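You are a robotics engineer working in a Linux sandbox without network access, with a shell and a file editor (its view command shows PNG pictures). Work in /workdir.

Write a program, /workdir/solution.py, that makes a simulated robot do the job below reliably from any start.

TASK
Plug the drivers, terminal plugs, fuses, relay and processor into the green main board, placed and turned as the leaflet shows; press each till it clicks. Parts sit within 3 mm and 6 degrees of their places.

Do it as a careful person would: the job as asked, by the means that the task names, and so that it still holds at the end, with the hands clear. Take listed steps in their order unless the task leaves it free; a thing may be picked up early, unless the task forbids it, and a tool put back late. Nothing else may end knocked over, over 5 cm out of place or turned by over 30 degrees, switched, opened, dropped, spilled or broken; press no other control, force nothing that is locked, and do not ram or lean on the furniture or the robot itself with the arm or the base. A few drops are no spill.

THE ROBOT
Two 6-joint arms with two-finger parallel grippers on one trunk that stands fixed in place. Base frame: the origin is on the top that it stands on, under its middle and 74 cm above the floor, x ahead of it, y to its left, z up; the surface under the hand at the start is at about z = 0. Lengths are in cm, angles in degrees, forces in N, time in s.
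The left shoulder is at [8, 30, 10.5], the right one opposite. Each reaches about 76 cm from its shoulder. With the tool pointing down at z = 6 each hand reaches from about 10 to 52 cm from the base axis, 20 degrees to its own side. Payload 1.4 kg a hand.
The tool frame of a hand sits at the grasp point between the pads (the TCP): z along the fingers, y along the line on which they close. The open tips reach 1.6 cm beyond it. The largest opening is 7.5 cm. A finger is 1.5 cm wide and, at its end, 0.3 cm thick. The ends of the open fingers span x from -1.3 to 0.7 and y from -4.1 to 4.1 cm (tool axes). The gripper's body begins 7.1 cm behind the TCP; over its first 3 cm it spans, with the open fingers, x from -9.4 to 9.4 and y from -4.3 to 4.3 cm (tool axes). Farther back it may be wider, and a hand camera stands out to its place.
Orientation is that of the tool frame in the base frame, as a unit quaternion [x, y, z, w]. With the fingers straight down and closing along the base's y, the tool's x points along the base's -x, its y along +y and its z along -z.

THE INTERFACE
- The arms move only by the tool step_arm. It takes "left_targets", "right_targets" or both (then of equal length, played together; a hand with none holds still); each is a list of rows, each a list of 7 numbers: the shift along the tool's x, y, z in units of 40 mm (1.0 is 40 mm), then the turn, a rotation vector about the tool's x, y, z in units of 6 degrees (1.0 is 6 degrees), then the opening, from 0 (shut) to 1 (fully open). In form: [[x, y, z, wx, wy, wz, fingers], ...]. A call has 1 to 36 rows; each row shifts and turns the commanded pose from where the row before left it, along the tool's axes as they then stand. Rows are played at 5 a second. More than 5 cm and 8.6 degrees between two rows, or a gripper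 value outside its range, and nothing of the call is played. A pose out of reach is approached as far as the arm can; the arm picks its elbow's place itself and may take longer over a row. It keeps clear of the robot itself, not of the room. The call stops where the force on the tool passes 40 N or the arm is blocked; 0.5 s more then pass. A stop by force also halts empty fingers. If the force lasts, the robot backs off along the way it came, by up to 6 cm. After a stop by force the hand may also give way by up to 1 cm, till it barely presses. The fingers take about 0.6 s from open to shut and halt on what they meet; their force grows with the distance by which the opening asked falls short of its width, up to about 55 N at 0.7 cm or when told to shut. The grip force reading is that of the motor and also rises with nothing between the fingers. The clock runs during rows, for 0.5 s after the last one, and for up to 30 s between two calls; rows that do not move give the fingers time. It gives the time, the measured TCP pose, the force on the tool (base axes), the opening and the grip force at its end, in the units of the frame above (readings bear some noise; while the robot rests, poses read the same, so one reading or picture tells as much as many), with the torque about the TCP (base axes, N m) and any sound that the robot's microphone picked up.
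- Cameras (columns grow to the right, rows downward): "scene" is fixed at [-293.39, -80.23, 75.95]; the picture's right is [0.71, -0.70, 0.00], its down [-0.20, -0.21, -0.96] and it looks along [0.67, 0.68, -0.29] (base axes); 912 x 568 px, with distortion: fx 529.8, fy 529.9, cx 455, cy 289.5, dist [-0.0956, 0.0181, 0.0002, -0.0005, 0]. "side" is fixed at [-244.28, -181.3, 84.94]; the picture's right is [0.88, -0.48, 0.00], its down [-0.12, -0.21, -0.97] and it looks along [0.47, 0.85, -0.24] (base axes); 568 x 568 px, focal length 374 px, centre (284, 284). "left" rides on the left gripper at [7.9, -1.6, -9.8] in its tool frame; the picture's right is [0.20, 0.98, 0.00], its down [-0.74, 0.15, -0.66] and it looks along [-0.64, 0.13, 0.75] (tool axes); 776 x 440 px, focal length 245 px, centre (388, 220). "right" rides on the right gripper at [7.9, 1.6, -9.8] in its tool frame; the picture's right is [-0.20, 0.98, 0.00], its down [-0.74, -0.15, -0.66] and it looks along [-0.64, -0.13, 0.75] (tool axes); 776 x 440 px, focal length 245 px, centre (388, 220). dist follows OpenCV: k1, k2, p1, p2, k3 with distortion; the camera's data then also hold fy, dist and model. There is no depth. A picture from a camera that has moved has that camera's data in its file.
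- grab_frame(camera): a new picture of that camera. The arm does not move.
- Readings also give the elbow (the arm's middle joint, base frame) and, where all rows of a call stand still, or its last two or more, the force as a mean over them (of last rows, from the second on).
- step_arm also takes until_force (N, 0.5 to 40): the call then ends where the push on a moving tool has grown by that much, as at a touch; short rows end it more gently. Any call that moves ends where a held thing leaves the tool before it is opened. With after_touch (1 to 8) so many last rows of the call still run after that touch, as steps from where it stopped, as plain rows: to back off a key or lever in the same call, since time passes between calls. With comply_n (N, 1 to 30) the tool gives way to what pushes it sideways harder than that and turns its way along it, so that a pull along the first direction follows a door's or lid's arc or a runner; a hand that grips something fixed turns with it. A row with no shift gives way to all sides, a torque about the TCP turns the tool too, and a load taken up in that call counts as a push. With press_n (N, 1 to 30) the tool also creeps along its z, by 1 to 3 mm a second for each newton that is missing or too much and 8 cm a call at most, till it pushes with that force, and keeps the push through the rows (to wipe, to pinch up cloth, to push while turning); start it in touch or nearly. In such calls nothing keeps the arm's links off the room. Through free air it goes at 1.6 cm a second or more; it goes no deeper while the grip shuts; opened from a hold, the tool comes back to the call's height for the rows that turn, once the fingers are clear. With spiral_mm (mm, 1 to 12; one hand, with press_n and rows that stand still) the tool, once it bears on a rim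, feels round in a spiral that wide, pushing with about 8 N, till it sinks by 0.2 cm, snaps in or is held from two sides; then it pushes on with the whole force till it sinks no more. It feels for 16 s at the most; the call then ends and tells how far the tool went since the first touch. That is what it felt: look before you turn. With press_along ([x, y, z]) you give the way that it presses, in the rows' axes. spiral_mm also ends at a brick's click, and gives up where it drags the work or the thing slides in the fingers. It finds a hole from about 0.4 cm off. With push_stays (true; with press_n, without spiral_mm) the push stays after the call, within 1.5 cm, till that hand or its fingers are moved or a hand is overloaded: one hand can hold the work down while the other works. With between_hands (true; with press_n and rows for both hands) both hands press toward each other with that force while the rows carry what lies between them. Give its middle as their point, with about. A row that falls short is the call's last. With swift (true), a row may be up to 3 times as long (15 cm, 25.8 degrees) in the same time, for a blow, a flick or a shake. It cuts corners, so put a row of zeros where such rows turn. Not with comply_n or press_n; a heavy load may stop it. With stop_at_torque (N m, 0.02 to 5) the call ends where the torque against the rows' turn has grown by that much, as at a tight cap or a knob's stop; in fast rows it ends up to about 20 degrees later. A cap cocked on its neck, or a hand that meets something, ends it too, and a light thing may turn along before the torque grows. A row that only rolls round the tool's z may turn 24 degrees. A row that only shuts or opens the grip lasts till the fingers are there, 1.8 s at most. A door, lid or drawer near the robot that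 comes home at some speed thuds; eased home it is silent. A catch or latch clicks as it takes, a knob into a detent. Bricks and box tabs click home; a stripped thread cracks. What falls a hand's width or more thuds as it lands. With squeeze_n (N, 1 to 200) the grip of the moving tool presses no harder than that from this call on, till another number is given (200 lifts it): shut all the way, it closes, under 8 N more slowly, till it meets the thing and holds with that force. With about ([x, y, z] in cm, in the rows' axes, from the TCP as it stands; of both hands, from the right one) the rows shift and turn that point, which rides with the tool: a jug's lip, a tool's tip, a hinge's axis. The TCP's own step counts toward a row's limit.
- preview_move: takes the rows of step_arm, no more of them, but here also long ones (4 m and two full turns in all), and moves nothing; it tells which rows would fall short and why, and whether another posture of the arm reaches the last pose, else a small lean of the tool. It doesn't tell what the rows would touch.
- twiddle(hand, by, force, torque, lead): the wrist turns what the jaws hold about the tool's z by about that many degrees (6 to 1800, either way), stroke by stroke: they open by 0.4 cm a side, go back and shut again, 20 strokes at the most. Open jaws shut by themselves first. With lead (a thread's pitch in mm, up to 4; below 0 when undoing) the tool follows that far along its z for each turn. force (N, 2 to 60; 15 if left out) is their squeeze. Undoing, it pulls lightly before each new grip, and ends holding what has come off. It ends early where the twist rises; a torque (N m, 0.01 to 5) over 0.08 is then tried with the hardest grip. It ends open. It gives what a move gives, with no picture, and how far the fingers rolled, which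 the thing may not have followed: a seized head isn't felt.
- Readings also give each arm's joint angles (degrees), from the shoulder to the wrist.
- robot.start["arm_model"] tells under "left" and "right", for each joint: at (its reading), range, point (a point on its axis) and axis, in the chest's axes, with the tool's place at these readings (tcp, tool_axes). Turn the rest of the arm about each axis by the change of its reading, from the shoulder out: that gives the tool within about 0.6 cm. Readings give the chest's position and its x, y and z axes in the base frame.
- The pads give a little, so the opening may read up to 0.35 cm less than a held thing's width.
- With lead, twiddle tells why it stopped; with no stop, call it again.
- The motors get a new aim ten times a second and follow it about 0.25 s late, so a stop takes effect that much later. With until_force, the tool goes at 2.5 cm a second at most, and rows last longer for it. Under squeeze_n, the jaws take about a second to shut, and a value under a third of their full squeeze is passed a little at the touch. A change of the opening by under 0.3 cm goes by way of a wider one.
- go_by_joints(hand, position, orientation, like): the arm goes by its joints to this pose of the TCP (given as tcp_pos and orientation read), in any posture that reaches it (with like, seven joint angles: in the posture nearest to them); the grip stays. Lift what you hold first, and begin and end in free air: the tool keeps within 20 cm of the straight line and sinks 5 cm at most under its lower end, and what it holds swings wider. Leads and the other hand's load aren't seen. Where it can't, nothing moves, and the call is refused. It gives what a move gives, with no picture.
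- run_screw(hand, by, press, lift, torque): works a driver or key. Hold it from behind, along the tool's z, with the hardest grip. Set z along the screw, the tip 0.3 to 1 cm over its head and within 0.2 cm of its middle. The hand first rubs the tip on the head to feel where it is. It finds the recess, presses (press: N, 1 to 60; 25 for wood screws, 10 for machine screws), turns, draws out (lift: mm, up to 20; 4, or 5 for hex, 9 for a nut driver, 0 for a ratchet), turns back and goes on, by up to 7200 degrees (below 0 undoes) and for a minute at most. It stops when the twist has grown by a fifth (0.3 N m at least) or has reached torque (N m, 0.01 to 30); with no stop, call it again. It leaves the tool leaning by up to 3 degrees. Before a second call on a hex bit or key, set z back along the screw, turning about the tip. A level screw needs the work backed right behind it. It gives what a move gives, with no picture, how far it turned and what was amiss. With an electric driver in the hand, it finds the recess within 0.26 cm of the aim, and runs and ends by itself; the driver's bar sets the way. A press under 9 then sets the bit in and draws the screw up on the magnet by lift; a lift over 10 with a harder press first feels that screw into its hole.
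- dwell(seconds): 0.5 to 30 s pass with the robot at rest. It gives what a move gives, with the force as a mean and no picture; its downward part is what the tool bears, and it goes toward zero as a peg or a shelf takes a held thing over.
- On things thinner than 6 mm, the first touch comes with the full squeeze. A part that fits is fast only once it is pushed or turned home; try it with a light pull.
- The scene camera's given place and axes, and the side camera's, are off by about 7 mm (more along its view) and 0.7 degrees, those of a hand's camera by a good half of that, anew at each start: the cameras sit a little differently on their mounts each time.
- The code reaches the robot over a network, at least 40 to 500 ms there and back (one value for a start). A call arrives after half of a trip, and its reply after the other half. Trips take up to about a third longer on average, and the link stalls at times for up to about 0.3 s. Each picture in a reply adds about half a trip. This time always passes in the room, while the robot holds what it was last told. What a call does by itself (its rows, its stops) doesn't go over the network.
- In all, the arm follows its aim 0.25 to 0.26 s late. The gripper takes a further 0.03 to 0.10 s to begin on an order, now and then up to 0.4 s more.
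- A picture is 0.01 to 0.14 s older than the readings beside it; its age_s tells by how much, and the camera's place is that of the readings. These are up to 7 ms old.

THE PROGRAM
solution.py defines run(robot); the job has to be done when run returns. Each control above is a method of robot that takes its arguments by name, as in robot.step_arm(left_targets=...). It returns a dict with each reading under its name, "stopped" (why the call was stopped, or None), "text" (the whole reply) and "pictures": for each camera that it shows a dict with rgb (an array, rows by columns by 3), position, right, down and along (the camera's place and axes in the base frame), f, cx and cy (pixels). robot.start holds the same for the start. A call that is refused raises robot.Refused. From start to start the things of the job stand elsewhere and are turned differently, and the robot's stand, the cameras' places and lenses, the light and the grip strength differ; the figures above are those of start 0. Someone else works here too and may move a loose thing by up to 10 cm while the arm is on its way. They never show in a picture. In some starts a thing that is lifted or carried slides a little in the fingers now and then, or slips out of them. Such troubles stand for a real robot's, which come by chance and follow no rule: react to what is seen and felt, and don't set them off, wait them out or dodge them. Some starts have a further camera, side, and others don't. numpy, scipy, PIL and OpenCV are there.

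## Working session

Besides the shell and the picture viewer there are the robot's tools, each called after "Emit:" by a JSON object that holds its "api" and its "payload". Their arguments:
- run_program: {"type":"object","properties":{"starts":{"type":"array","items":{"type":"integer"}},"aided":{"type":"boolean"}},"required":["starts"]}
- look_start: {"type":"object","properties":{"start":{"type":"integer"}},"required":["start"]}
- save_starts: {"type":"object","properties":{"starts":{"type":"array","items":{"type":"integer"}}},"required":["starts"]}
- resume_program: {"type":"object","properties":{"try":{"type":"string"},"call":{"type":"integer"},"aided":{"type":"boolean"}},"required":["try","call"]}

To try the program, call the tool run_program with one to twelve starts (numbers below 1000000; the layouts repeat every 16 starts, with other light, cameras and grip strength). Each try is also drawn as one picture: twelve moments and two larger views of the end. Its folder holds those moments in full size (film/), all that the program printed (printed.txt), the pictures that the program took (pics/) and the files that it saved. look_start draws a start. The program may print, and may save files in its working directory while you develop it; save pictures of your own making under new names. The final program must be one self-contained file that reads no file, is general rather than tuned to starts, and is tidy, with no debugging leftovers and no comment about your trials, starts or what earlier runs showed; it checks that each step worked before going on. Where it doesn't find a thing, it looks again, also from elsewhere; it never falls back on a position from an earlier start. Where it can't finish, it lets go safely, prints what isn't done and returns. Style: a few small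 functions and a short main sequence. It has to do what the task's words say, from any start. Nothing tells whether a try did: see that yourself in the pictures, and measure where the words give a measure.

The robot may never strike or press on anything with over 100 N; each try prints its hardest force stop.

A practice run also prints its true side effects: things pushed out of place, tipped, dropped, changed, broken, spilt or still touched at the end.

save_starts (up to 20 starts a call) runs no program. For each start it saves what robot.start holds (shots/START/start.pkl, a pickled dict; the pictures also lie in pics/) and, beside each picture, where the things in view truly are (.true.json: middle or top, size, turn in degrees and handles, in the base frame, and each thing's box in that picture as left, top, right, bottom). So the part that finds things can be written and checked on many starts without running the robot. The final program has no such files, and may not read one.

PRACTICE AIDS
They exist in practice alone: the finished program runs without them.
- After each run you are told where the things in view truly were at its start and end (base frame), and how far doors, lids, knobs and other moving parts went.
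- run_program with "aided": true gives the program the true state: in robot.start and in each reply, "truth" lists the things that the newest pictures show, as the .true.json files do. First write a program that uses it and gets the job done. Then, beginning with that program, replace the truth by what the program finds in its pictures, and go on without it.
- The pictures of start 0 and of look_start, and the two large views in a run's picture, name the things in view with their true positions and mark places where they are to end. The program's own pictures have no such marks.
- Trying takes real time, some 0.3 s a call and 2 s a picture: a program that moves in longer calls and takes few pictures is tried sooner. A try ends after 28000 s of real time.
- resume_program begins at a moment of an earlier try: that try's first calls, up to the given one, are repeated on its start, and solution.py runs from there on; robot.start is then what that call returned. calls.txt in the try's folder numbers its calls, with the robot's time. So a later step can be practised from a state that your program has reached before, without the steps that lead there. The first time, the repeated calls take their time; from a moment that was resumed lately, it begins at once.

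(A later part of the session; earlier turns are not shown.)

```bash
cd /workdir && cat src/s5*.py src/s6*.py
```

```text
# ---------------------------------------------------------------- getting about

class Relief:
    """The height of whatever stands on the table."""
    CELL, CORNER, SHAPE = .2, np.array([-30, -110]), (1100, 650)

    def __init__(self, things):
        heights = np.zeros(self.SHAPE, np.float32)
        blocks = [block for thing in things for block in thing.corners]
        for block in sorted(blocks, key=lambda block: block[:, 2].max()):
            outline = np.int32(np.rint((block[:, :2] - self.CORNER) / self.CELL))
            cv2.fillConvexPoly(heights, cv2.convexHull(outline), block[:, 2].max())
        self.fine, self.medium, self.coarse = (grow(heights, radius) for radius in (1, 4, 11))

    def room(self, points, heights):
        return points[..., 2] - sample(heights, (points[..., :2] - self.CORNER) / self.CELL)

    def headroom(self, arm, q):
        """How far the hand is above the height at which it may travel, over parts not yet seen too."""
        load = [carry(arm.tool(q), arm.held.corners[:3].reshape(-1, 3))] if arm.held else []
        points = np.concatenate([*arm.outline(arm.tool(q), max(arm.opening, arm.width())), *load], -2)
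        return np.minimum(self.room(points, self.coarse) - 1.5, points[..., 2] - 5.5).min(-1)


def raised(arm, q, height, outward=0.):
    """The postures that put the tool above these, leaning outward no more than its reach demands."""
    turn = spin('z', -arm.side * q[:, 0])
    pose = turn @ shift(outward, 0, height) @ inverse(turn) @ arm.tool(q)
    pivot = shift(*pose[:, :3, 3].T) @ turn
    options = pivot @ spin('y', -np.arange(0, 90, 2.)[:, None]) @ inverse(pivot) @ pose
    best = np.minimum(arm.leeway(options), 0).argmax(0)
    return np.clip(arm.posture(options[best, np.arange(len(q))]), JOINT_LOW, JOINT_HIGH)


def travel(arm, relief, goal, extra=0.):
    """Goes up, across and down to a posture, round the robot's body; after a balk, by a slightly different way."""
    line = np.linspace(arm.solve(arm.aim), goal, 21)
    detour = np.outer(CHANCE.normal([0, 1, 1], [0, 1, 1]) * min(arm.balks, 3), np.linspace(1, 0, len(line)))
    for _ in range(5):
        route = raised(arm, line - np.outer(detour[2], [2, 0, 0, 0, 0, 0]), maximum_filter(detour[0], 3), detour[1])
        detour -= np.minimum([relief.headroom(arm, route) - extra, *arm.elbow_room(route) - 2], 0)
    if arm.balks:
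        arm.follow(route[:1])
        arm.anchor()
    arm.follow(route[:1], route[1:], [goal])
    arm.balks = 0
    arm.anchor()


@cache
def lookouts(arm):
    """Many postures, with the first joint at zero, in which the camera looks down at the table."""
    q = CHANCE.uniform(JOINT_LOW + 4, JOINT_HIGH - 4, (250000, 6)) * [0, 1, 1, 1, 1, 1]
    q = q[(np.abs(q[:, 1:4].sum(1) - 165) < 55) & (np.abs(q[:, 4] - 90) < 50)]
    tool = arm.links(q)[5]
    return q[(tool[:, 2, 3] > 7) & (tool[:, 2, 3] < 28) & (tool[:, 0, 3] > 22)]


def effort(arm, q):
    """About how many seconds the way to these postures takes."""
    now, then = arm.links(arm.solve(arm.aim))[5], arm.links(q)[5]
    return np.maximum(distance(now, then) / 20, np.linalg.norm(q - arm.solve(arm.aim), axis=-1) / 45)


def first_clear(arm, relief, q, cost, radius=90.):
    """The cheapest of these postures that keeps clear of things and within the radius of the arm's foot."""
    for batch in np.array_split(q[np.argsort(cost)], len(q) // 200 + 1):
        extent = np.linalg.norm(arm.outline(arm.tool(batch), arm.opening)[1][..., :2] - arm.foot[:2], axis=-1).max(-1)
        clear = (relief.headroom(arm, batch) > 0) & (arm.elbow_room(batch).min(0) > 3) & (extent < radius)
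        if clear.any():
            return batch[clear.argmax()]
    raise Setback('there is no place to look from')


def vantage(arm, relief, points, away, earlier, radius):
    """A posture that shows the points from about that far above, and otherwise than the earlier shots did."""
    middle = points.mean(0)
    q = np.tile(lookouts(arm), (3, 1))
    q[:, 0] = -arm.side * heading(middle - arm.foot) + CHANCE.normal(0, 20, len(q))
    camera = arm.tool(q) @ arm.mount()
    ray = camera[:, :3, 3] - middle
    useful = (np.abs(q[:, 0]) < 115) & (np.linalg.norm(ray, axis=1) < away + 15)
    q, camera, ray = q[useful], camera[useful], ray[useful]
    shown = sample(open_view(arm.mount(), arm.opening, 14), project(carry(inverse(camera), points))).mean(1)
    cost = np.abs(np.linalg.norm(ray, axis=1) - away) / 2 + 25 * np.maximum(.78 - unit(ray)[:, 2], 0) - 25 * shown + effort(arm, q)
    for shot in earlier:
        alike = 16 * np.maximum(unit(ray) @ unit(shot.camera[:3, 3] - middle) - .55, 0)
        cost += alike / len(earlier) + 8 * np.exp(-np.linalg.norm((q - shot.joints) * [1, 1, 1, 1, 1, .5], axis=1) / 50)
    return first_clear(arm, relief, q, cost, radius)


def overview(arm, relief, earlier, radius):
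    """A posture that shows much of what the earlier shots left out of the arm's range."""
    points = np.stack(combinations(np.arange(-6, 82, 4.), np.arange(-20, 76, 4.) * arm.side, [1]), -1)
    points = points[np.linalg.norm(points - arm.foot, axis=1) < 74]
    view = open_view(arm.mount(), arm.opening, 14)
    seen = sum((np.minimum(sharpness(shot.camera, view, points), 1) for shot in earlier), np.zeros(len(points)))
    q = CHANCE.permutation(lookouts(arm))[:3000]
    q[:, 0] = CHANCE.uniform(-60, 90, len(q))
    gain = np.minimum(sharpness(arm.tool(q) @ arm.mount(), view, points), 1) @ np.exp(-2 * seen)
    return first_clear(arm, relief, q, -gain / (effort(arm, q) + 8), radius)


# ---------------------------------------------------------------- choosing grips

IMPOSSIBLE, RISKY, DETOUR, FINGERTIP = 100, 24, 14, 1.6
SIDES = np.array([*spin('z', np.arange(0, 360, 90)), *spin('x', np.array([90, -90]))])


def hindrance(arm, relief, poses, opening):
    """What speaks against each of these tool poses: little room, or joints near their stops."""
    leeway = arm.leeway(poses)
    cost = .3 * np.maximum(10 - leeway, 0) + 3 * IMPOSSIBLE * (leeway < 0) + 3 * IMPOSSIBLE * (poses[:, 2, 2] > -.4)
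    for mishap in arm.mishaps:
        cost += 12 * np.exp(-angle_between(poses, mishap) / 25) * (distance(poses, mishap) < 7)
    able = cost < IMPOSSIBLE
    opening = np.resize(opening, len(poses))[able]
    tips, hand = arm.outline(poses[able], opening)
    elbow_room = arm.elbow_room(arm.posture(shift(z=[[0], [3.5]]) @ poses[able])).min((0, 1))
    room = np.min([relief.room(tips, relief.fine).min(1) + .08, relief.room(hand, relief.medium).min(1), elbow_room], 0)
    cost[able] += (np.where(room < 0, IMPOSSIBLE - 30 * room, 0) + 4 * np.clip(-relief.room(tips, relief.medium).min(1), 0, 1)
                   + 2 * np.clip(1.2 - relief.room(hand, relief.coarse).min(1), 0, 2) + 5 * np.maximum(2 - elbow_room, 0) ** 2)
    return cost


def pinch(kind, choices):
    """For rows of side, pitch, lean, twist, depth, offset and slack: the tool's pose in the part's frame,
    the opening to come with, the width gripped, and what speaks against such a grip."""
    side, pitch, lean, twist, depth, offset, slack = choices.T
    frames, middle, model = SIDES[np.int32(side)], body_middle(kind), MODELS[kind]
    half = np.r_[model[0, 3:5], middle[2] - TONGUE]
    turns, axes = frames @ spin('y', pitch) @ DOWN @ spin('x', lean) @ spin('z', twist), np.abs(frames[:, :3, 1])
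    poses = shift(*(middle - axes * [0, 0, TONGUE / 2]).T) @ turns @ shift(offset, 0, depth - FINGERTIP)
    width = axes @ (2 * half + [0, 0, TONGUE])
    pads = carry(poses, width[:, None, None] * [(0, -.5, 0), (0, .5, 0)] + [0, 0, FINGERTIP - .3])
    overlap = (half - np.abs(pads - middle) + 9 * axes[:, None]).min((1, 2))
    opening = 2 * (np.abs(carry(inverse(poses), corners(model[:10]).reshape(-1, 3))[..., 1]).max(1) + slack)
    cost = ((lean ** 2 + twist ** 2) / 60 + 3 * np.abs(offset) + 2 * np.abs(.7 - depth) + 5 * np.abs(1.1 - slack)
            + 25 * np.maximum(.35 - overlap, 0) + 3 * axes[:, 2] + IMPOSSIBLE * ((overlap < 0) | (slack < .35)))
    return poses, np.minimum(opening, FULL_OPENING), width, cost


def seating_cost(arm, relief, seats, grips, width, margin):
    """What speaks against plugging a part in, for each seat and each grip; a steep view of it is best."""
    low = carry(grips, finger_points(3)[:, :2].reshape(-1, 3))[..., 2].min(1)
    able = (low > TONGUE + margin) & (np.abs(grips[:, :2, 1]).max(1) > .995) & (grips[:, 2, 2] < -.45)
    cost = np.full((len(seats), len(grips)), 3. * IMPOSSIBLE)
    slant = 7 * (1 - unit((grips[able] @ arm.mount())[:, :3, 3])[:, 2]) + 4 * (1 + grips[able, 2, 2])
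    width = np.resize(width, len(grips))[able]
    for row, seat in zip(cost, seats):
        poses = seat @ grips[able]
        pressing = arm.braced(poses, seat[:3, 3], 14)
        cramped = (8 * np.maximum(1 - arm.elbow_room(pressing).min(0), 0) + np.abs(pressing - np.clip(pressing, JOINT_LOW, JOINT_HIGH)).sum(1) / 2
                   + 7 * np.maximum(3.5 - relief.room((poses @ arm.mount())[:, :3, 3], relief.coarse), 0))
        row[able] = hindrance(arm, relief, poses, width + 1) + slant + np.minimum(cramped, 25)
    return cost


def square_choices(slacks=(.6, 1.1)):
    return np.stack(combinations(range(6), np.arange(-180, 180, 3), [0], [0], np.arange(-.3, .8, .15), [0], slacks), 1)


@cache
def layings(kind):
    """The poses in which a part can be laid down on the origin, and what speaks against each."""
    turns = upended(rests(kind)) @ shift(*-body_middle(kind))
    unsteady = sum(9 * ((rests(kind) @ rests(kind, rock).T).max(1) < .999) for rock in (10, 17))
    return shift(z=-carry(turns, corners(MODELS[kind]).reshape(-1, 3))[..., 2].min(1)) @ turns, unsteady


def table_cost(arm, kind, grips, opening):
    """What speaks against each grip on a part that lies on the bare table, for each way it can lie."""
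    level = (layings(kind)[0] @ grips[:, None])[..., 2, :]
    tips, rest = ((level[..., :3] @ np.swapaxes(points, -1, -2)).min(2) + level[..., 3] for points in arm.hand(opening))
    return (IMPOSSIBLE * ((tips < -.3) | (rest < 0) | (np.abs(level[..., 1]) > .3)) + 2 * np.clip(1.2 - rest, 0, 2)).T


class Outlook:
    """What is left to do with a part: to plug it in, after laying it down and gripping it anew if need be."""

    def __init__(self, arm, relief, kind, seats):
        self.arm, self.relief, self.kind, self.seats = arm, relief, kind, seats
        self.grips, self.opening, width, risk = pinch(kind, square_choices([1.1]))
        seating, table = seating_cost(arm, relief, seats, self.grips, width, .4).min(0), table_cost(arm, kind, self.grips, self.opening)
        self.when_laid = np.full(len(table), 2. * IMPOSSIBLE)
        for _ in range(4):
            self.when_gripped = risk + np.minimum(seating, (table + self.when_laid[:, None]).min(0))
            self.when_laid = DETOUR + 4 * arm.regrips + layings(kind)[1] + (table + self.when_gripped).min(1)
        self.promising = np.argsort(table + self.when_gripped, 1)[:, np.r_[:150, 150:1500:7]]

    def cost(self, grips, width):
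        laid = table_cost(self.arm, self.kind, grips, width + 2) + self.when_laid[:, None]
        return np.minimum(seating_cost(self.arm, self.relief, self.seats, grips, width, .4).min(0), laid.min(0))


def plan_grip(arm, relief, part, outlook):
    """The best grip on a part: its whole cost, its risk, the tool's pose and the opening. If no square grip
    will do, skewed ones are bred from the least bad."""
    choices = square_choices()
    for spread in (1, .7, .5, .3, .2, .1, 0):
        grips, opening, width, risk = pinch(part.kind, choices)
        poses = part.pose @ grips
        risk += np.maximum(hindrance(arm, relief, poses, opening), hindrance(arm, outlook.relief, poses, width))
        cost = risk + np.minimum(outlook.cost(grips, width), 90) + 90 * (risk > RISKY)
        ranked = np.argsort(cost)
        best = ranked[0]
        if not spread or (spread == 1 and risk[best] < RISKY):
            log('grip', cost[best], risk[best], choices[best], 'tilt', np.degrees(np.arccos(-poses[best, 2, 2])), arm.posture(poses[best]).round())
            return cost[best], risk[best], poses[best], opening[best]
        choices = np.repeat(choices[ranked[:int(20 + 200 * spread ** 3)]], int(24 / spread ** .5), 0)
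        choices[1:] += CHANCE.normal(0, spread, choices[1:].shape) * [0, 10, 18, 18, .4, .4, .3]


def free_spots(arm, relief, things, count=5):
    """Bare places within easy reach that lie among the things, and so on the table."""
    places = CHART[::2, ::2].reshape(-1, 3)
    edges = ConvexHull(np.vstack([thing.corners.reshape(-1, 3)[:, :2] for thing in things])).equations
    room = sample(cv2.distanceTransform(np.uint8(relief.fine == 0), cv2.DIST_L2, 5), (places[:, :2] - relief.CORNER) / relief.CELL) * relief.CELL
    room = np.minimum(room, 2 - (places[:, :2] @ edges[:, :2].T + edges[:, 2]).max(1))
    value = np.minimum(room, 7) + 5 * np.minimum(room, 4) - np.maximum(np.abs(np.linalg.norm((places - arm.foot)[:, :2], axis=1) - 36) - 6, 0) / 3
    value -= np.linalg.norm(places - arm.tool()[:3, 3], axis=1) / 40
    for _ in range(count):
        spot = places[value.argmax()]
        yield spot
        value[np.linalg.norm(places - spot, axis=1) < 7] = -np.inf


def plan_rest(arm, spots, outlook):
    """The pose in which to lay the held part down so that it can then be gripped well. If the hand can put it in
    no steady pose, it is set down just as it is held."""
    held, (lying, unsteady) = arm.held, layings(arm.held.kind)
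    places = np.vstack([shift(*spot) @ spin('z', np.arange(0, 360, 15)) for spot in spots])
    poses, ways = np.vstack([place @ lying for place in places]), np.resize(np.arange(len(lying)), len(places) * len(lying))
    cost = hindrance(arm, outlook.relief, shift(z=.3) @ poses @ inverse(held.pose), arm.width() + 2)
    cost += IMPOSSIBLE * (np.abs((lying @ inverse(held.pose))[ways, 2, 1]) > .4)
    best = [i for i in np.argsort(cost + outlook.when_laid[ways])[:240] if cost[i] < IMPOSSIBLE]
    if not best:
        poses = places @ shift(z=max(held.corners[..., 2].max(), FINGERTIP)) @ DOWN
        return poses[hindrance(arm, outlook.relief, poses, arm.width() + 2).argmin()] @ held.pose
    cost = (cost + unsteady[ways])[best] + [
        (outlook.when_gripped[some] + hindrance(arm, outlook.relief, pose @ outlook.grips[some], outlook.opening[some])).min()
        for pose, some in zip(poses[best], outlook.promising[ways[best]])]
    log('rest', cost.min(), 'up', poses[best[cost.argmin()], 2, :3], poses[best[cost.argmin()], :2, 3], arm.posture(poses[best[cost.argmin()]] @ inverse(held.pose)).round())
    return poses[best[cost.argmin()]]


def plan_drag(arm, cleared, part):
    """How shut fingers, behind a part or on it, can drag it to a better place: the cost, the first and last pose."""
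    ways, floor = spin('z', np.arange(0, 360, 15))[:, :3, 0], part.corners[..., 2].min()
    swept = part.corners[0] * [1, 1, 0] + [0, 0, floor] + ways[:, None] * np.arange(1, 4.)[:, None, None, None]
    way = ways[np.argmin((np.linalg.norm((part.middle + 3 * ways - arm.foot)[:, :2], axis=1) - 36) ** 2 / 60
                         - 8 * np.clip(cleared.room(swept, cleared.fine), -1, 0).mean(0).sum(1)
                         - np.clip(cleared.room(swept[-1], cleared.medium), -1, 0).sum(1) / 2)]
    on_top = part.middle + [0, 0, (part.size / 2 / (np.abs(part.pose[2, :3]) + 1e-6)).min() - .3]
    behind = np.r_[part.middle[:2], floor + .45] + way * (((part.corners - part.middle) @ way).min() - 1)
    tilt, lean, roll = combinations(np.arange(-66, 40, 3), np.arange(-30, 31, 10), np.arange(-110, 111, 10))
    turns = spin('z', heading(part.middle - arm.foot)) @ spin('y', tilt) @ spin('x', lean) @ spin('z', roll) @ DOWN
    starts = np.vstack([shift(*tip) @ turns @ shift(z=-FINGERTIP) for tip in (behind, on_top)])
    cost = (hindrance(arm, cleared, starts, 0.) + hindrance(arm, cleared, shift(*4 * way) @ starts, 0.) + 4 * starts[:, 2, 2]
            + np.r_[hindrance(arm, Relief([part]), starts[:len(turns)], 0.) / 10, np.full(len(turns), 20)])
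    log('drag', cost.min(), 'on top', cost.argmin() // len(turns), arm.posture(starts[cost.argmin()]).round(), way)
    return cost.min(), starts[cost.argmin()], shift(*4 * way) @ starts[cost.argmin()]


# ---------------------------------------------------------------- keeping track of the table

def calibrate(arm, sights):
    """Sets the arm's errors so that all sights (a shot, the board's pose before its camera) put the board in
    one level place. Gives that place and the misfit of each sight."""
    q, seen = np.array([shot.joints for shot, _ in sights]), np.array([pose for _, pose in sights])
    middles = [shift(*BOARD_POINTS[sample(shot.open, project(carry(pose, BOARD_POINTS))) > 0].mean(0)) for shot, pose in sights]
    first = levelled(sights[-1][0].camera @ seen[-1])

    def misfits(values):
        arm.errors = USUAL_ERRORS + values[3:] * ERROR_SPREAD
        board = first @ shift(*values[:2]) @ spin('z', values[2])
        gaps = [gap(board @ middle, pose @ middle) for pose, middle in zip(arm.tool(q) @ arm.mount() @ seen, middles)]
        return board, np.array(gaps) / np.repeat([.06, .18], 3)

    best = least_squares(lambda values: np.r_[misfits(values)[1].ravel(), values], np.zeros(27), loss='soft_l1', f_scale=2)
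    board, gaps = misfits(best.x)
    return board, np.abs(gaps).max(1)


def first_glimpse(arm):
    """Where this hand's picture at the start suggests the board to be, and how strongly."""
    return locate([Shot(arm, arm.robot.start['pictures'][arm.name])], BOARD_MARKS)


def find_board(shot, board, others=()):
    """The board as this picture shows it, where it was or anywhere else; None if it does not."""
    for anywhere in (False, True):
        pose = locate([shot], BOARD_MARKS)[0] if anywhere else board.pose
        found = fit([shot], replace(board, pose=pose), (6, 5, 4, 3, 2, 2, 1.5, 1, 1, .6, .6), others, fine=1)
        if found.share > .35:
            return found
    return None


def find_trays(shots):
    trays, pose = [], None
    for _ in range(2):
        pose, score = locate(shots, TRAY_MARKS, shun=pose)
        if score > .2:
            views = sharpest(shots, carry(pose, [point for _, point, _ in TRAY_MARKS]), 3)
            trays.append(max((fit(views, Thing(kind, pose @ spin('z', turn)), (4, 3, 2, 1, 1), fine=1, stiffness=(0, 0, 1e9, 1e9, 1e9, 0))
                              for kind in ('tray A', 'tray B') for turn in (0, 180)), key=lambda tray: tray.cover))
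    return trays


class Bench:
    """The working arm, and what is known of the things before it."""

    def __init__(self, arm, idle):
        self.arm, self.white, self.board = arm, None, Thing('main board', first_glimpse(arm)[0])
        self.body = [Thing('trunk', np.eye(4)), Thing('idle arm', levelled(idle.links(idle.joints())[0]))]
        self.leaflets, self.trays, self.loose, self.empty, self.lost_at = [], [], [], list(SOCKETS), None
        self.troubles = {}

    def things(self, without=None):
        return [thing for thing in (*self.body, self.board, *self.trays, *self.loose) if thing and thing is not without]

    def parts(self, kind):
        return [part for part in self.loose if part.kind == kind]

    def relief(self, without=None):
        return Relief(self.leaflets + self.things(without))

    def seats(self, socket):
        """The poses that a part may have in this socket; drivers and fuses fit either way round."""
        kind, x, y = socket
        return self.board.pose @ shift(x, y, SEAT) @ spin('z', np.array([0, 180] if kind.endswith(('driver', 'fuse')) else [0]))

    def outlook(self, part, socket):
        """What is left to do with a part, if it is for this socket or else for the next one of its kind."""
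        socket = next(other for other in (socket, *self.empty) if other[0] == part.kind)
        return Outlook(self.arm, self.relief(part), part.kind, self.seats(socket))

    def snap(self):
        return Shot(self.arm, self.arm.robot.grab_frame(camera=self.arm.name)['pictures'][self.arm.name], self.white)

    def look_around(self, earlier, count):
        """Adds pictures of the whole table; till the leaflet is found the arm keeps near its foot."""
        shots, relief = list(earlier), self.relief()
        for _ in range(count):
            travel(self.arm, relief, overview(self.arm, relief, shots, 58 if self.leaflets else 42), 1)
            shots.append(self.snap())
        return shots

    def look_at(self, points, away, earlier=()):
        relief, radius = self.relief(), np.linalg.norm((points.mean(0) - self.arm.foot)[:2]) + 5
        travel(self.arm, relief, vantage(self.arm, relief, points, away, earlier, max(radius, 52) if self.white else 45), .5)
        return self.snap()

    def sight_board(self, earlier=()):
        """Looks for the board till a picture shows it well; gives that picture."""
        shots = list(earlier)
        for attempt in range(9):
            shots = self.look_around(shots, 1) if attempt % 3 == 2 else [*shots, self.look_at(carry(self.board.pose, BOARD_POINTS), 22, shots)]
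            board = find_board(shots[-1], self.board)
            self.board.pose = board.pose if board else locate(shots[-1:], BOARD_MARKS)[0]
            if board:
                return shots[-1]
        raise Setback('the main board is not in sight')

    def calibrate(self):
        """Looks at the board in many postures till the sights agree; gives their pictures."""
        sights = []
        for _ in range(30):
            shot = self.sight_board([shot for shot, _ in sights])
            sights.append((shot, inverse(shot.camera) @ self.board.pose))
            self.board.pose, misfits = calibrate(self.arm, sights)
            log('calibrate', misfits, shot.joints.round())
            while misfits.max() > 6 and len(sights) > 1:
                sights = [sight for sight, misfit in zip(sights[1:], misfits[1:]) if misfit < misfits.max()] or sights[-1:]
                self.board.pose, misfits = calibrate(self.arm, sights)
            if len(sights) == 10:
                return [shot for shot, _ in sights]
        raise Setback('the sights of the main board do not agree')

    def survey(self):
        """Calibrates the arm on the main board, then finds everything else."""
        shots = self.calibrate()
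        self.white = table_grey(shots)
        for shot in shots:
            shot.white = self.white
            shot.place()
        shots = self.look_around(shots, 2)
        self.find_leaflet(shots)
        self.resurvey(shots, 5)

    def find_leaflet(self, shots):
        pose, score = locate(shots, LEAFLET_MARKS, 2)
        log('leaflet', score, gap(np.eye(4), pose))
        if score > .18:
            self.leaflets = [Thing('leaflet', pose)]

    def resurvey(self, earlier=(), count=10):
        shots = self.look_around(earlier, count)
        self.find_leaflet(shots)
        self.trays = find_trays(shots)
        self.take_stock(shots, self.arm.foot, 82)

    def follow_trays(self, shot, part):
        """Whether the part lies on a tray; if so, the tray is put exactly where the picture shows it."""
        under = [tray for tray in self.trays if (np.abs(carry(inverse(tray.pose), [part.middle])[0, :2]) < tray.size[:2] / 2).all()]
        for tray in under:
            tray.pose = fit([shot], Thing(tray.kind, tray.pose), (6, 4, 3, 2), self.loose, fine=1, stiffness=(5, 5, 1e9, 1e9, 1e9, .5)).pose
        return bool(under)

    def upset(self, shot, point, radius):
        """Whether the colour of the main board or a tray shows near a point where the table should be bare."""
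        bare = 1 - grow(np.uint8(render(self.leaflets + self.things(), shot.camera)[1] >= 0), 8)
        odd = np.uint8(np.maximum(shot.likeness('pcb'), shot.likeness('teal')) > .8) * bare * shot.open
        near = CHART[np.linalg.norm(CHART - point, axis=-1) < radius + 3]
        log('upset', sample(1 - grow(1 - odd, 5), shot.pixels(near)).sum())
        return sample(1 - grow(1 - odd, 5), shot.pixels(near)).sum() > 40

    def inspect(self, point, radius, count=2):
        """Looks closely at what lies round a point."""
        shots = []
        for _ in range(count):
            shots.append(self.look_at(around(point, radius / 2), radius + 7, shots))
        if any(self.upset(shot, point, radius) for shot in shots):
            self.resurvey([self.sight_board()])
        self.take_stock(shots, point, radius)

    def take_stock(self, shots, centre, radius):
        """Finds afresh the loose parts that these pictures show within a circle."""
        def inside(points):
            return (np.linalg.norm((points - centre)[..., :2], axis=-1) < radius) & (
                sum(sample(1 - grow(1 - shot.open, 10), shot.pixels(points)) for shot in shots) > 0)

        self.loose = [part for part in self.loose if not inside(part.middle[None])[0]]
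        tall = Relief(self.body + self.leaflets)
        for kind, wanted in Counter(kind for kind, _, _ in self.empty).items():
            untried, chart, found = inside(CHART + [0, 0, 1.4]) & (tall.room(CHART, tall.fine) > -1.2) & (CHART[..., 0] > -8), None, 0
            for _ in range(wanted + 4):
                chart = hints(shots, self.things(), kind) if chart is None else chart
                if found == wanted or (chart * untried).max() < .04:
                    break
                point = CHART.reshape(-1, 3)[(chart * untried).argmax()] + [0, 0, 1.4]
                part = recognise(sharpest(shots, around(point, 1.5), 3), self.things(), kind, point)
                log('stock', kind, (chart * untried).max(), point, self.is_new(part), describe(self, part))
                if self.is_new(part):
                    self.loose.append(part)
                    chart, found = None, found + 1
                else:
                    untried &= np.linalg.norm((CHART - point)[..., :2], axis=-1) > 2.5
            surplus = [part for part in self.loose if part.kind == kind][:-wanted]
            self.loose = [part for part in self.loose if part not in surplus]

    def is_new(self, part):
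        """Whether a match is good, could lie there, and is not a part already known."""
        share, cover = dict(processor=(.5, 0), relay=(.55, .08)).get(part.kind, (.3, .08))
        known = [other.middle for other in self.loose] + [Thing(socket[0], self.seats(socket)[0]).middle for socket in SOCKETS if socket not in self.empty]
        return (part.share > share and part.cover > cover and -2 < part.corners[..., 2].min() < 5.5
                and all(np.linalg.norm(part.middle - middle) > 1 for middle in known))
```

```bash
cd /workdir && cat src/s3*.py src/dev.py
```

```text
# ---------------------------------------------------------------- the arm

JOINT_LOW = np.array([-140, -80, 22, -86, 5, -116])
JOINT_HIGH = np.array([140, 112, 165, 86, 175, 116])
JOINT_GIVE = np.degrees(.01 / np.array([80, 80, 80, 10, 10, 10]))  # per N cm
UPPER_ARM, FOREARM, WRIST = 26.4, np.array([24.5, 6.]), 7.4
FLANGE = DOWN @ shift(4.4, 0, 16.62)
FULL_OPENING = 7.5
# Cross sections of a finger from its tip back: z, least x, greatest x, thickness.
FINGER = np.array([(1.6, -.55, .55, .25), (.5, -1.4, .6, .55), (-.7, -2.3, .65, .9), (-2, -3.4, .7, 1.4),
                   (-3.3, -4.6, .8, 1.9), (-5.1, -6.8, .85, 2.45), (-6.9, -9.5, .9, 2.45)])
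# Boxes in the left tool's frame that the robot keeps off itself: middle and half size.
HAND_BULK = np.array([(-4.2, 0, -6.2, 4.2, 5.5, .5), (8.7, -1.7, -11.2, .2, .6, .4),
                      (-5.1, 0, -15.3, 1.5, 1.8, 6.3), (-.5, 0, -2.1, .5, 3.8, 2.7)])
# Balls that stand for the robot's body beside the left arm: middle and radius.
UPPER_ARM_BALLS = np.array([(0, 0, 0, 5.7), *((-.3, 0, z, 4.9) for z in (6, 9, 12))])
FOOT_BALLS = np.array([(7.1, y, 4.5, 4) for y in np.linspace(22.3, 37.7, 7)])
POST_BALLS = np.array([(0, 0, 3.8, 6.2), (-22, -12, 20, 24), *((0, 0, z, 3.3) for z in range(10, 45, 4))])
# What the readings miss: joint offsets, joint sag per cm of lever, the camera's mount, the arm's foot.
USUAL_ERRORS = np.r_[[0] * 6, 0, .01, .003, .04, .05, 0, [0] * 6, 0, 0, -.1, 0, -1, 0]
ERROR_SPREAD = np.r_[.1, .7, .7, 2.5, 2.5, 2.5, 0, .007, .01, .02, .02, .02, [.4] * 3, [.35] * 3, 0, 0, .2, .4, .5, 0]


def finger_points(width):
    """Corners of both fingers in the tool frame, by finger and cross section."""
    return np.array([[[(x, side * (width / 2 + y), z) for x in (x0, x1) for y in (0, thick)]
                      for z, x0, x1, thick in FINGER] for side in (-1, 1)])


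class Arm:
    """One arm: its kinematics as read and as calibrated, and its moves."""

    def __init__(self, robot, name):
        self.robot, self.name, self.reply = robot, name, robot.start
        self.side = 1 if name == 'left' else -1
        self.foot = np.array([6., 30. * self.side, 10.5])
        self.aim, self.balks, self.opening = self.reading(), 1, FULL_OPENING
        self.given_mount = inverse(self.aim) @ camera_pose(robot.start['pictures'][name])
        self.errors, self.droop, self.held = USUAL_ERRORS, 0, None
        self.clicks, self.regrips, self.mishaps = 0, 0, []

    def reading(self):
        pose = shift(*self.reply[self.name + '_tcp_pos'])
        pose[:3, :3] = Rotation.from_quat(self.reply[self.name + '_orientation']).as_matrix()
        return pose

    def width(self):
        return self.reply[self.name + '_grip_width']

    def push(self):
        return self.reply[self.name + '_ft_force'][2]

    def joints(self):
        return self.solve(self.reading())

    def mount(self):
        return self.given_mount @ from_vector(self.errors[12:18])

    def links(self, q):
        """The frames of the six links as read; the last is the tool."""
        a, b, c, d, e, f = np.moveaxis(q, -1, 0)
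        frames = [shift(*self.foot) @ spin('z', -self.side * a)]
        for step in (shift(2) @ spin('y', b), shift(z=UPPER_ARM) @ spin('y', c - 90),
                     shift(FOREARM[0], 0, FOREARM[1]) @ spin('y', d - 90),
                     shift(z=-WRIST) @ spin('x', self.side * (e - 90)), spin('z', self.side * f) @ FLANGE):
            frames.append(frames[-1] @ step)
        return frames

    def solve(self, pose, least_elbow=0):
        """The joint angles at which the tool reads this pose, or comes nearest to it if it is too far."""
        wrist = shift(*-self.foot) @ pose @ inverse(FLANGE)
        turn = heading(wrist[..., :3, 3])
        m = spin('z', -turn) @ wrist
        pitch, lean = np.arctan2(m[..., 0, 2], m[..., 2, 2]), np.arcsin(np.clip(-m[..., 1, 2], -1, 1))
        x, z = m[..., 0, 3] - 2 + WRIST * np.sin(pitch), m[..., 2, 3] + WRIST * np.cos(pitch)
        fore = np.hypot(*FOREARM)
        bend = np.arccos(np.clip((x * x + z * z - UPPER_ARM ** 2 - fore ** 2) / (2 * UPPER_ARM * fore), -1, 1))
        bend = np.maximum(bend, np.radians(least_elbow - heading(FOREARM)))
        shoulder = np.degrees(np.arctan2(x, z) - np.arctan2(fore * np.sin(bend), UPPER_ARM + fore * np.cos(bend)))
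        elbow = np.degrees(bend) + heading(FOREARM)
        return np.stack([-self.side * turn, shoulder, elbow, np.degrees(pitch) - shoulder - elbow + 180,
                         90 + self.side * np.degrees(lean), self.side * heading(m[..., 1, 1::-1])], -1)

    def deflection(self, q):
        """By how much the joints truly stand off their readings."""
        frames = self.links(q)
        hand = carry(frames[5], [(-4.4, 0, -9)])[..., 0, :]
        levers = [np.cross(hand - frame[..., :3, 3], frame[..., :3, axis])[..., 2]
                  for frame, axis in zip(frames, (2, 1, 1, 1, 0, 2))]
        return self.errors[:6] + self.errors[6:12] * np.stack(levers, -1) * [0, 1, 1, 1, self.side, self.side]

    def tool(self, q=None):
        """Where the tool truly is at these joint readings, or now."""
        q = self.joints() if q is None else q
        return self.stance() @ self.links(q + self.deflection(q))[5]

    def stance(self):
        return shift(*self.foot) @ from_vector(self.errors[18:]) @ shift(*-self.foot)

    def posture(self, pose):
        """The joint readings at which the tool truly has this pose."""
        q = self.solve(inverse(self.stance()) @ pose)
        return self.solve(self.links(q - self.deflection(q))[5], JOINT_LOW[2])

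    def leeway(self, pose):
        """Degrees left to the nearest joint stop at this pose; below 0 it is out of reach."""
        q = self.posture(pose)
        return np.minimum(q - JOINT_LOW, JOINT_HIGH - q).min(-1) - 10 * np.maximum(distance(self.tool(q), pose) - .2, 0)

    def hand(self, width):
        """Points on the fingertips, and points on the rest of the hand, in the tool frame."""
        fingers = finger_points(0)
        fingers = np.concatenate([fingers, (fingers[:, 1:] + fingers[:, :-1]) / 2], 1)
        fingers = np.concatenate([fingers, (fingers[:, :, :2] + fingers[:, :, 2:]) / 2], 2).reshape(-1, 3)
        camera = carry(self.mount(), list(product((-1.4, 0, 1.4), (-1, 0, 1), (-2.2, 0))))
        housing = [*product(np.linspace(-9.6, 1, 6), (-4.5, 4.5), (-6.3, -9.2)), *product([1], (-2.2, 0, 2.2), [-6.3]),
                   *product([-9.5], np.linspace(-4.5, 4.5, 5), [-5.2]), *product((-7, -1.8), (-2.6, 2.6), (-13, -17, -21))]
        shut = np.array([*fingers, *camera, *housing])
        sides = np.repeat([(0, -1, 0), (0, 1, 0), (0, 0, 0)], [len(fingers) // 2] * 2 + [len(shut) - len(fingers)], 0)
        points, tips = shut + np.multiply.outer(width / 2, sides), shut[:, 2] > -1.5
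        return points[..., tips, :], points[..., ~tips, :]

    def outline(self, tool, width):
        """The same in the base frame, with the wrist."""
        tips, rest = self.hand(width)
        wrist = carry(self.links(self.solve(tool))[3], list(product((-3, 4, 10), (-3, 3), (-10, 0))))
        return carry(tool, tips), np.concatenate([carry(tool, rest), wrist], -2)

    def elbow_room(self, q):
        """By how much the robot would let the hand come nearer to the arm's own root, and to the post."""
        def room(frame, balls):
            middles = carry(inverse(frames[5]) @ frame, balls[:, :3] * mirror) * mirror
            outside = np.maximum(np.abs(middles[..., None, :] - HAND_BULK[:, :3]) - HAND_BULK[:, 3:], 0)
            return (np.sqrt((outside ** 2 @ np.ones(3)).min(-1)) - balls[:, 3]).min(-1)

        frames, mirror = self.links(q), np.array([1, self.side, 1])
        return np.array([np.minimum(room(frames[1], UPPER_ARM_BALLS), room(np.eye(4), FOOT_BALLS)), room(np.eye(4), POST_BALLS)])

    def play(self, poses):
        """Commands these poses (as read), each in one row if a row can go that far."""
        steps = []
        for start, end in zip([self.aim, *poses], poses):
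            count = int(max(distance(start, end) / 4.7, angle_between(start, end) / 8.3)) + 1
            steps += [nudge(start, gap(start, end) * (i + 1) / count) for i in range(count)]
        for first in range(0, len(steps), 36):
            aims = [self.aim, *steps[first:first + 36]]
            rows = [np.r_[gap(np.eye(4), inverse(start) @ end) / [4, 4, 4, 6, 6, 6], self.opening / FULL_OPENING].tolist()
                    for start, end in zip(aims, aims[1:])]
            self.reply, self.aim = self.robot.step_arm(**{self.name + '_targets': rows}), aims[-1]
            self.clicks += 'snap' in self.reply['text'] or 'click' in self.reply['text']
            short = re.search(r'out of reach.*?row (\d+)', self.reply['text'])
            if self.reply['stopped'] or short:
                self.aim = self.reading() if self.reply['stopped'] else aims[int(short[1]) - 1]
                self.balks += 1
                self.fail(self.reply['stopped'] or 'the arm fell short')

    def fail(self, reason):
        """Gives a step up, and shuns the present pose in the next plans."""
        self.mishaps.append(self.tool())
        raise Setback(reason)

    def lag(self):
        return self.solve(self.aim) - self.joints()

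    def anchor(self):
        """In free air, makes the commanded pose known again if the robot has not played all rows as given."""
        if self.balks or np.abs(self.lag()).max() > .9:
            with suppress(self.robot.Refused):
                self.reply = self.robot.go_by_joints(
                    hand=self.name, position=self.aim[:3, 3].tolist(), like=list(self.reply[self.name + '_joint angles']),
                    orientation=Rotation.from_matrix(self.aim[:3, :3]).as_quat().tolist())

    def spaced(self, postures, stride):
        """Poses (as read) along straight joint moves through the postures, a row apart."""
        line = np.vstack([np.linspace(a, b, 30) for a, b in zip(postures, postures[1:])])
        poses = self.links(line)[5]
        rows = np.maximum(distance(poses[1:], poses[:-1]) / stride, angle_between(poses[1:], poses[:-1]) / 8)
        rows = np.r_[0, np.cumsum(np.maximum(rows, np.abs(np.diff(line, axis=0)).max(1) / 14))]
        marks = np.linspace(0, rows[-1], int(rows[-1]) + 2)[1:]
        return list(self.links(np.stack([np.interp(marks, rows, joint) for joint in line.T], 1))[5])

    def follow(self, *legs, stride=4.):
        """Moves through runs of postures, without cutting the corners between the runs."""
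        starts = [self.solve(self.aim)] + [leg[-1] for leg in legs]
        self.play([pose for start, leg in zip(starts, legs) for pose in self.spaced([start, *leg], stride)])

    def slide(self, pose, stride=1.5):
        """A short straight move to a true pose."""
        start = self.tool(self.solve(self.aim))
        self.follow([self.posture(nudge(start, gap(start, pose) * share)) for share in (.3, .7, 1)], stride=stride)

    def settle(self, pose, within):
        """Brings the tool exactly to a true pose nearby; a fading quiver frees the joints from their friction."""
        target = pose
        for _ in range(3):
            quiver = np.outer([0, .5, -.45, .4, -.35, .25, 0], [1, 1, -1, 1, 1, 1])
            self.play(self.links(np.clip(self.posture(target) + quiver, JOINT_LOW, JOINT_HIGH))[5])
            self.droop = self.lag()
            if distance(self.tool(), pose) < within:
                return
            target = nudge(target, .8 * np.clip(gap(self.tool(), pose), -.8, .8))

    def braced(self, poses, spot, forces):
        """The postures to command so that the tool, at these true poses, bears straight down on a spot with these
        forces: they run ahead by as much as each joint gives, so that the hand does not tilt."""
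        q = self.posture(poses)
        heights = carry(self.tool(q[:, None] + np.eye(7, 6) / 10) @ inverse(poses)[:, None], [spot])[..., 0, 2]
        return q - np.c_[forces] * np.degrees(heights[:, :6] - heights[:, 6:]) * 10 * JOINT_GIVE

    def bear(self, poses, spot, forces):
        self.play(self.links(np.clip(self.braced(poses, spot, forces) + self.droop, JOINT_LOW, JOINT_HIGH))[5])

    def grip(self, opening):
        self.opening = min(opening, FULL_OPENING)
        self.play([self.aim])

import pickle, time, traceback, builtins
np.set_printoptions(precision=2,suppress=True,linewidth=200)
TRUTH={};REC=[];LOG=[]
def log(*a):
    LOG.append(f'[{len(REC)+BASE}] '+' '.join(str(np.round(x,2)) if isinstance(x,(float,np.floating)) else str(x) for x in a))
    open('log.txt','a').write(LOG[-1]+'\n')
T0=time.time();LIMIT=globals().get('LIMIT',4500)
NAMES={'driver':'motor driver','plug':'terminal plug','fuse':'plug-in fuse','relay':'power relay','processor':'processor module'}
def describe(bench,part):
    s=f'{part.kind} at {part.middle} r {np.linalg.norm((part.middle-bench.arm.foot)[:2]):.0f} up {part.pose[2,:3]} yaw {heading(part.pose[:3,0]):.0f} sh {part.share:.2f} cv {part.cover:.2f}'
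    T=[t for t in TRUTH.get('all',[]) if t['name']==NAMES[part.kind.split()[-1]]]
    if T and 'board' in TRUTH:
        b=TRUTH['board'];P=Thing(part.kind,shift(*b['centre'][:2])@spin('z',b['yaw'])@inverse(bench.board.pose)@part.pose);t=min(T[::-1],key=lambda t:np.linalg.norm(P.middle-t['centre'])-2*any(t is u for u in TRUTH['now']))
        per=180 if ' ' in part.kind else 360
        s+=f" | d {P.middle-t['centre']} tilt {np.degrees(np.arccos(np.clip(P.pose[2,2],-1,1))):.0f}/{t['tilt']} dyaw {(heading(P.pose[:3,0])-t['yaw']+per/2)%per-per/2:.0f}"
    return s
def in_hand(bench,part):
    return describe(bench,replace(part,pose=bench.arm.tool()@part.pose)).split('|')[-1].split(']')[-1]
def verdict(bench):
    if 'board' not in TRUTH: return ''
    TRUTH['all']=[];S=[]
    for _ in range(2): S.append(bench.look_at(carry(bench.board.pose,BOARD_POINTS),24,S))
    b=TRUTH['board'];B=shift(*b['centre'][:2])@spin('z',b['yaw']);bad=[]
    for i,(k,x,y) in enumerate(SOCKETS):
        m=Thing(k,B@shift(x,y,SEAT)).middle;per=180 if ' ' in k else 360
        if not any(t['name']==NAMES[k.split()[-1]] and np.abs(m-t['centre']).max()<.3 and abs((t['yaw']-b['yaw']+per/2)%per-per/2)<5 for t in TRUTH['all']): bad.append(i+1)
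    return f' bad {bad} '
def note(tr):
    TRUTH['now']=tr;TRUTH['all']=(TRUTH.get('all',[])+tr)[-400:]
    for t in tr:
        if 'main' in t['name']: TRUTH['board']=t
class Recorder:
    def __init__(s,robot):
        s.robot=robot;s.start=robot.start;s.Refused=robot.Refused
    def __getattr__(s,name):
        def call(**kw):
            if time.time()-T0>LIMIT: raise TimeoutError('dev limit')
            try: r=getattr(s.robot,name)(**kw)
            except s.Refused as e:
                REC.append((name,kw,{'refused':str(e)}));log('REFUSED',name,e);raise
            c={k:v for k,v in r.items() if k!='pictures'}
            c['pictures']={k:{a:b for a,b in p.items() if a!='rgb'} for k,p in r['pictures'].items()}
            REC.append((name,kw,c))
            if r.get('truth'): note(r['truth'])
            extra=[l for l in r['text'].splitlines() if not l.startswith(('t:','left_','right_','chest','taken','left joints','right joints','stops so far'))]
            if extra: log('SAYS',' | '.join(extra))
            return r
        return call
STATES={}
def checkpoint(bench,**extra):
    a=bench.arm;pack=lambda T:[(t.kind,t.pose,t.share,t.cover,0.,t.boxes) for t in T]
    STATES[len(REC)+BASE]=pickle.dumps(dict(arm={k:v for k,v in vars(a).items() if k not in('robot','reply','held')},held=pack([a.held])[0] if a.held else None,lost=bench.lost_at,reply={k:v for k,v in a.reply.items() if k!='pictures'},white=bench.white,empty=bench.empty,
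        lists={k:pack(getattr(bench,k)) for k in('body','leaflets','trays','loose')},board=pack([bench.board])[0],truth=TRUTH,extra=extra,chance=CHANCE.bit_generator.state))
    return f'checkpoint {len(REC)+BASE} t={a.reply["t"]}'
def restore(robot,blob):
    d=pickle.loads(blob);a=Arm.__new__(Arm);vars(a).update(d['arm']);a.robot=robot;a.reply=d['reply'];b=Bench.__new__(Bench);b.arm=a;b.white=d['white'];b.empty=d['empty'];b.board=Thing(*d['board'])
    for k,v in d['lists'].items(): setattr(b,k,[Thing(*t[:4]) for t in v])
    a.held=Thing(*d['held'][:4]) if d.get('held') else None;b.lost_at=d.get('lost');vars(a).setdefault('clicks',0);vars(a).setdefault('mishaps',[]);vars(a).setdefault('regrips',0);vars(a).setdefault('droop',0);vars(a).setdefault('balks',1)
    TRUTH.update(d['truth']);lookouts(a);CHANCE.bit_generator.state=d['chance'];return b,d['extra']
BASE=globals().get('BASE',0)
_run=run
def run(robot):
    t=time.time()
    try: _run(Recorder(robot))
    except Exception: log(traceback.format_exc());print(LOG[-1].splitlines()[-1])
    finally:
        st={k:v for k,v in robot.start.items() if k!='pictures'};st['pictures']={k:{a:b for a,b in p.items() if a!='rgb'} for k,p in robot.start['pictures'].items()}
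        pickle.dump((st,REC),open('rec.pkl','wb'));pickle.dump(STATES,open('states.pkl','wb'));open('log.txt','w').write('\n'.join(LOG)+'\n')
        print('real %.0f s, cpu %.0f s'%(time.time()-t,time.process_time()))
```

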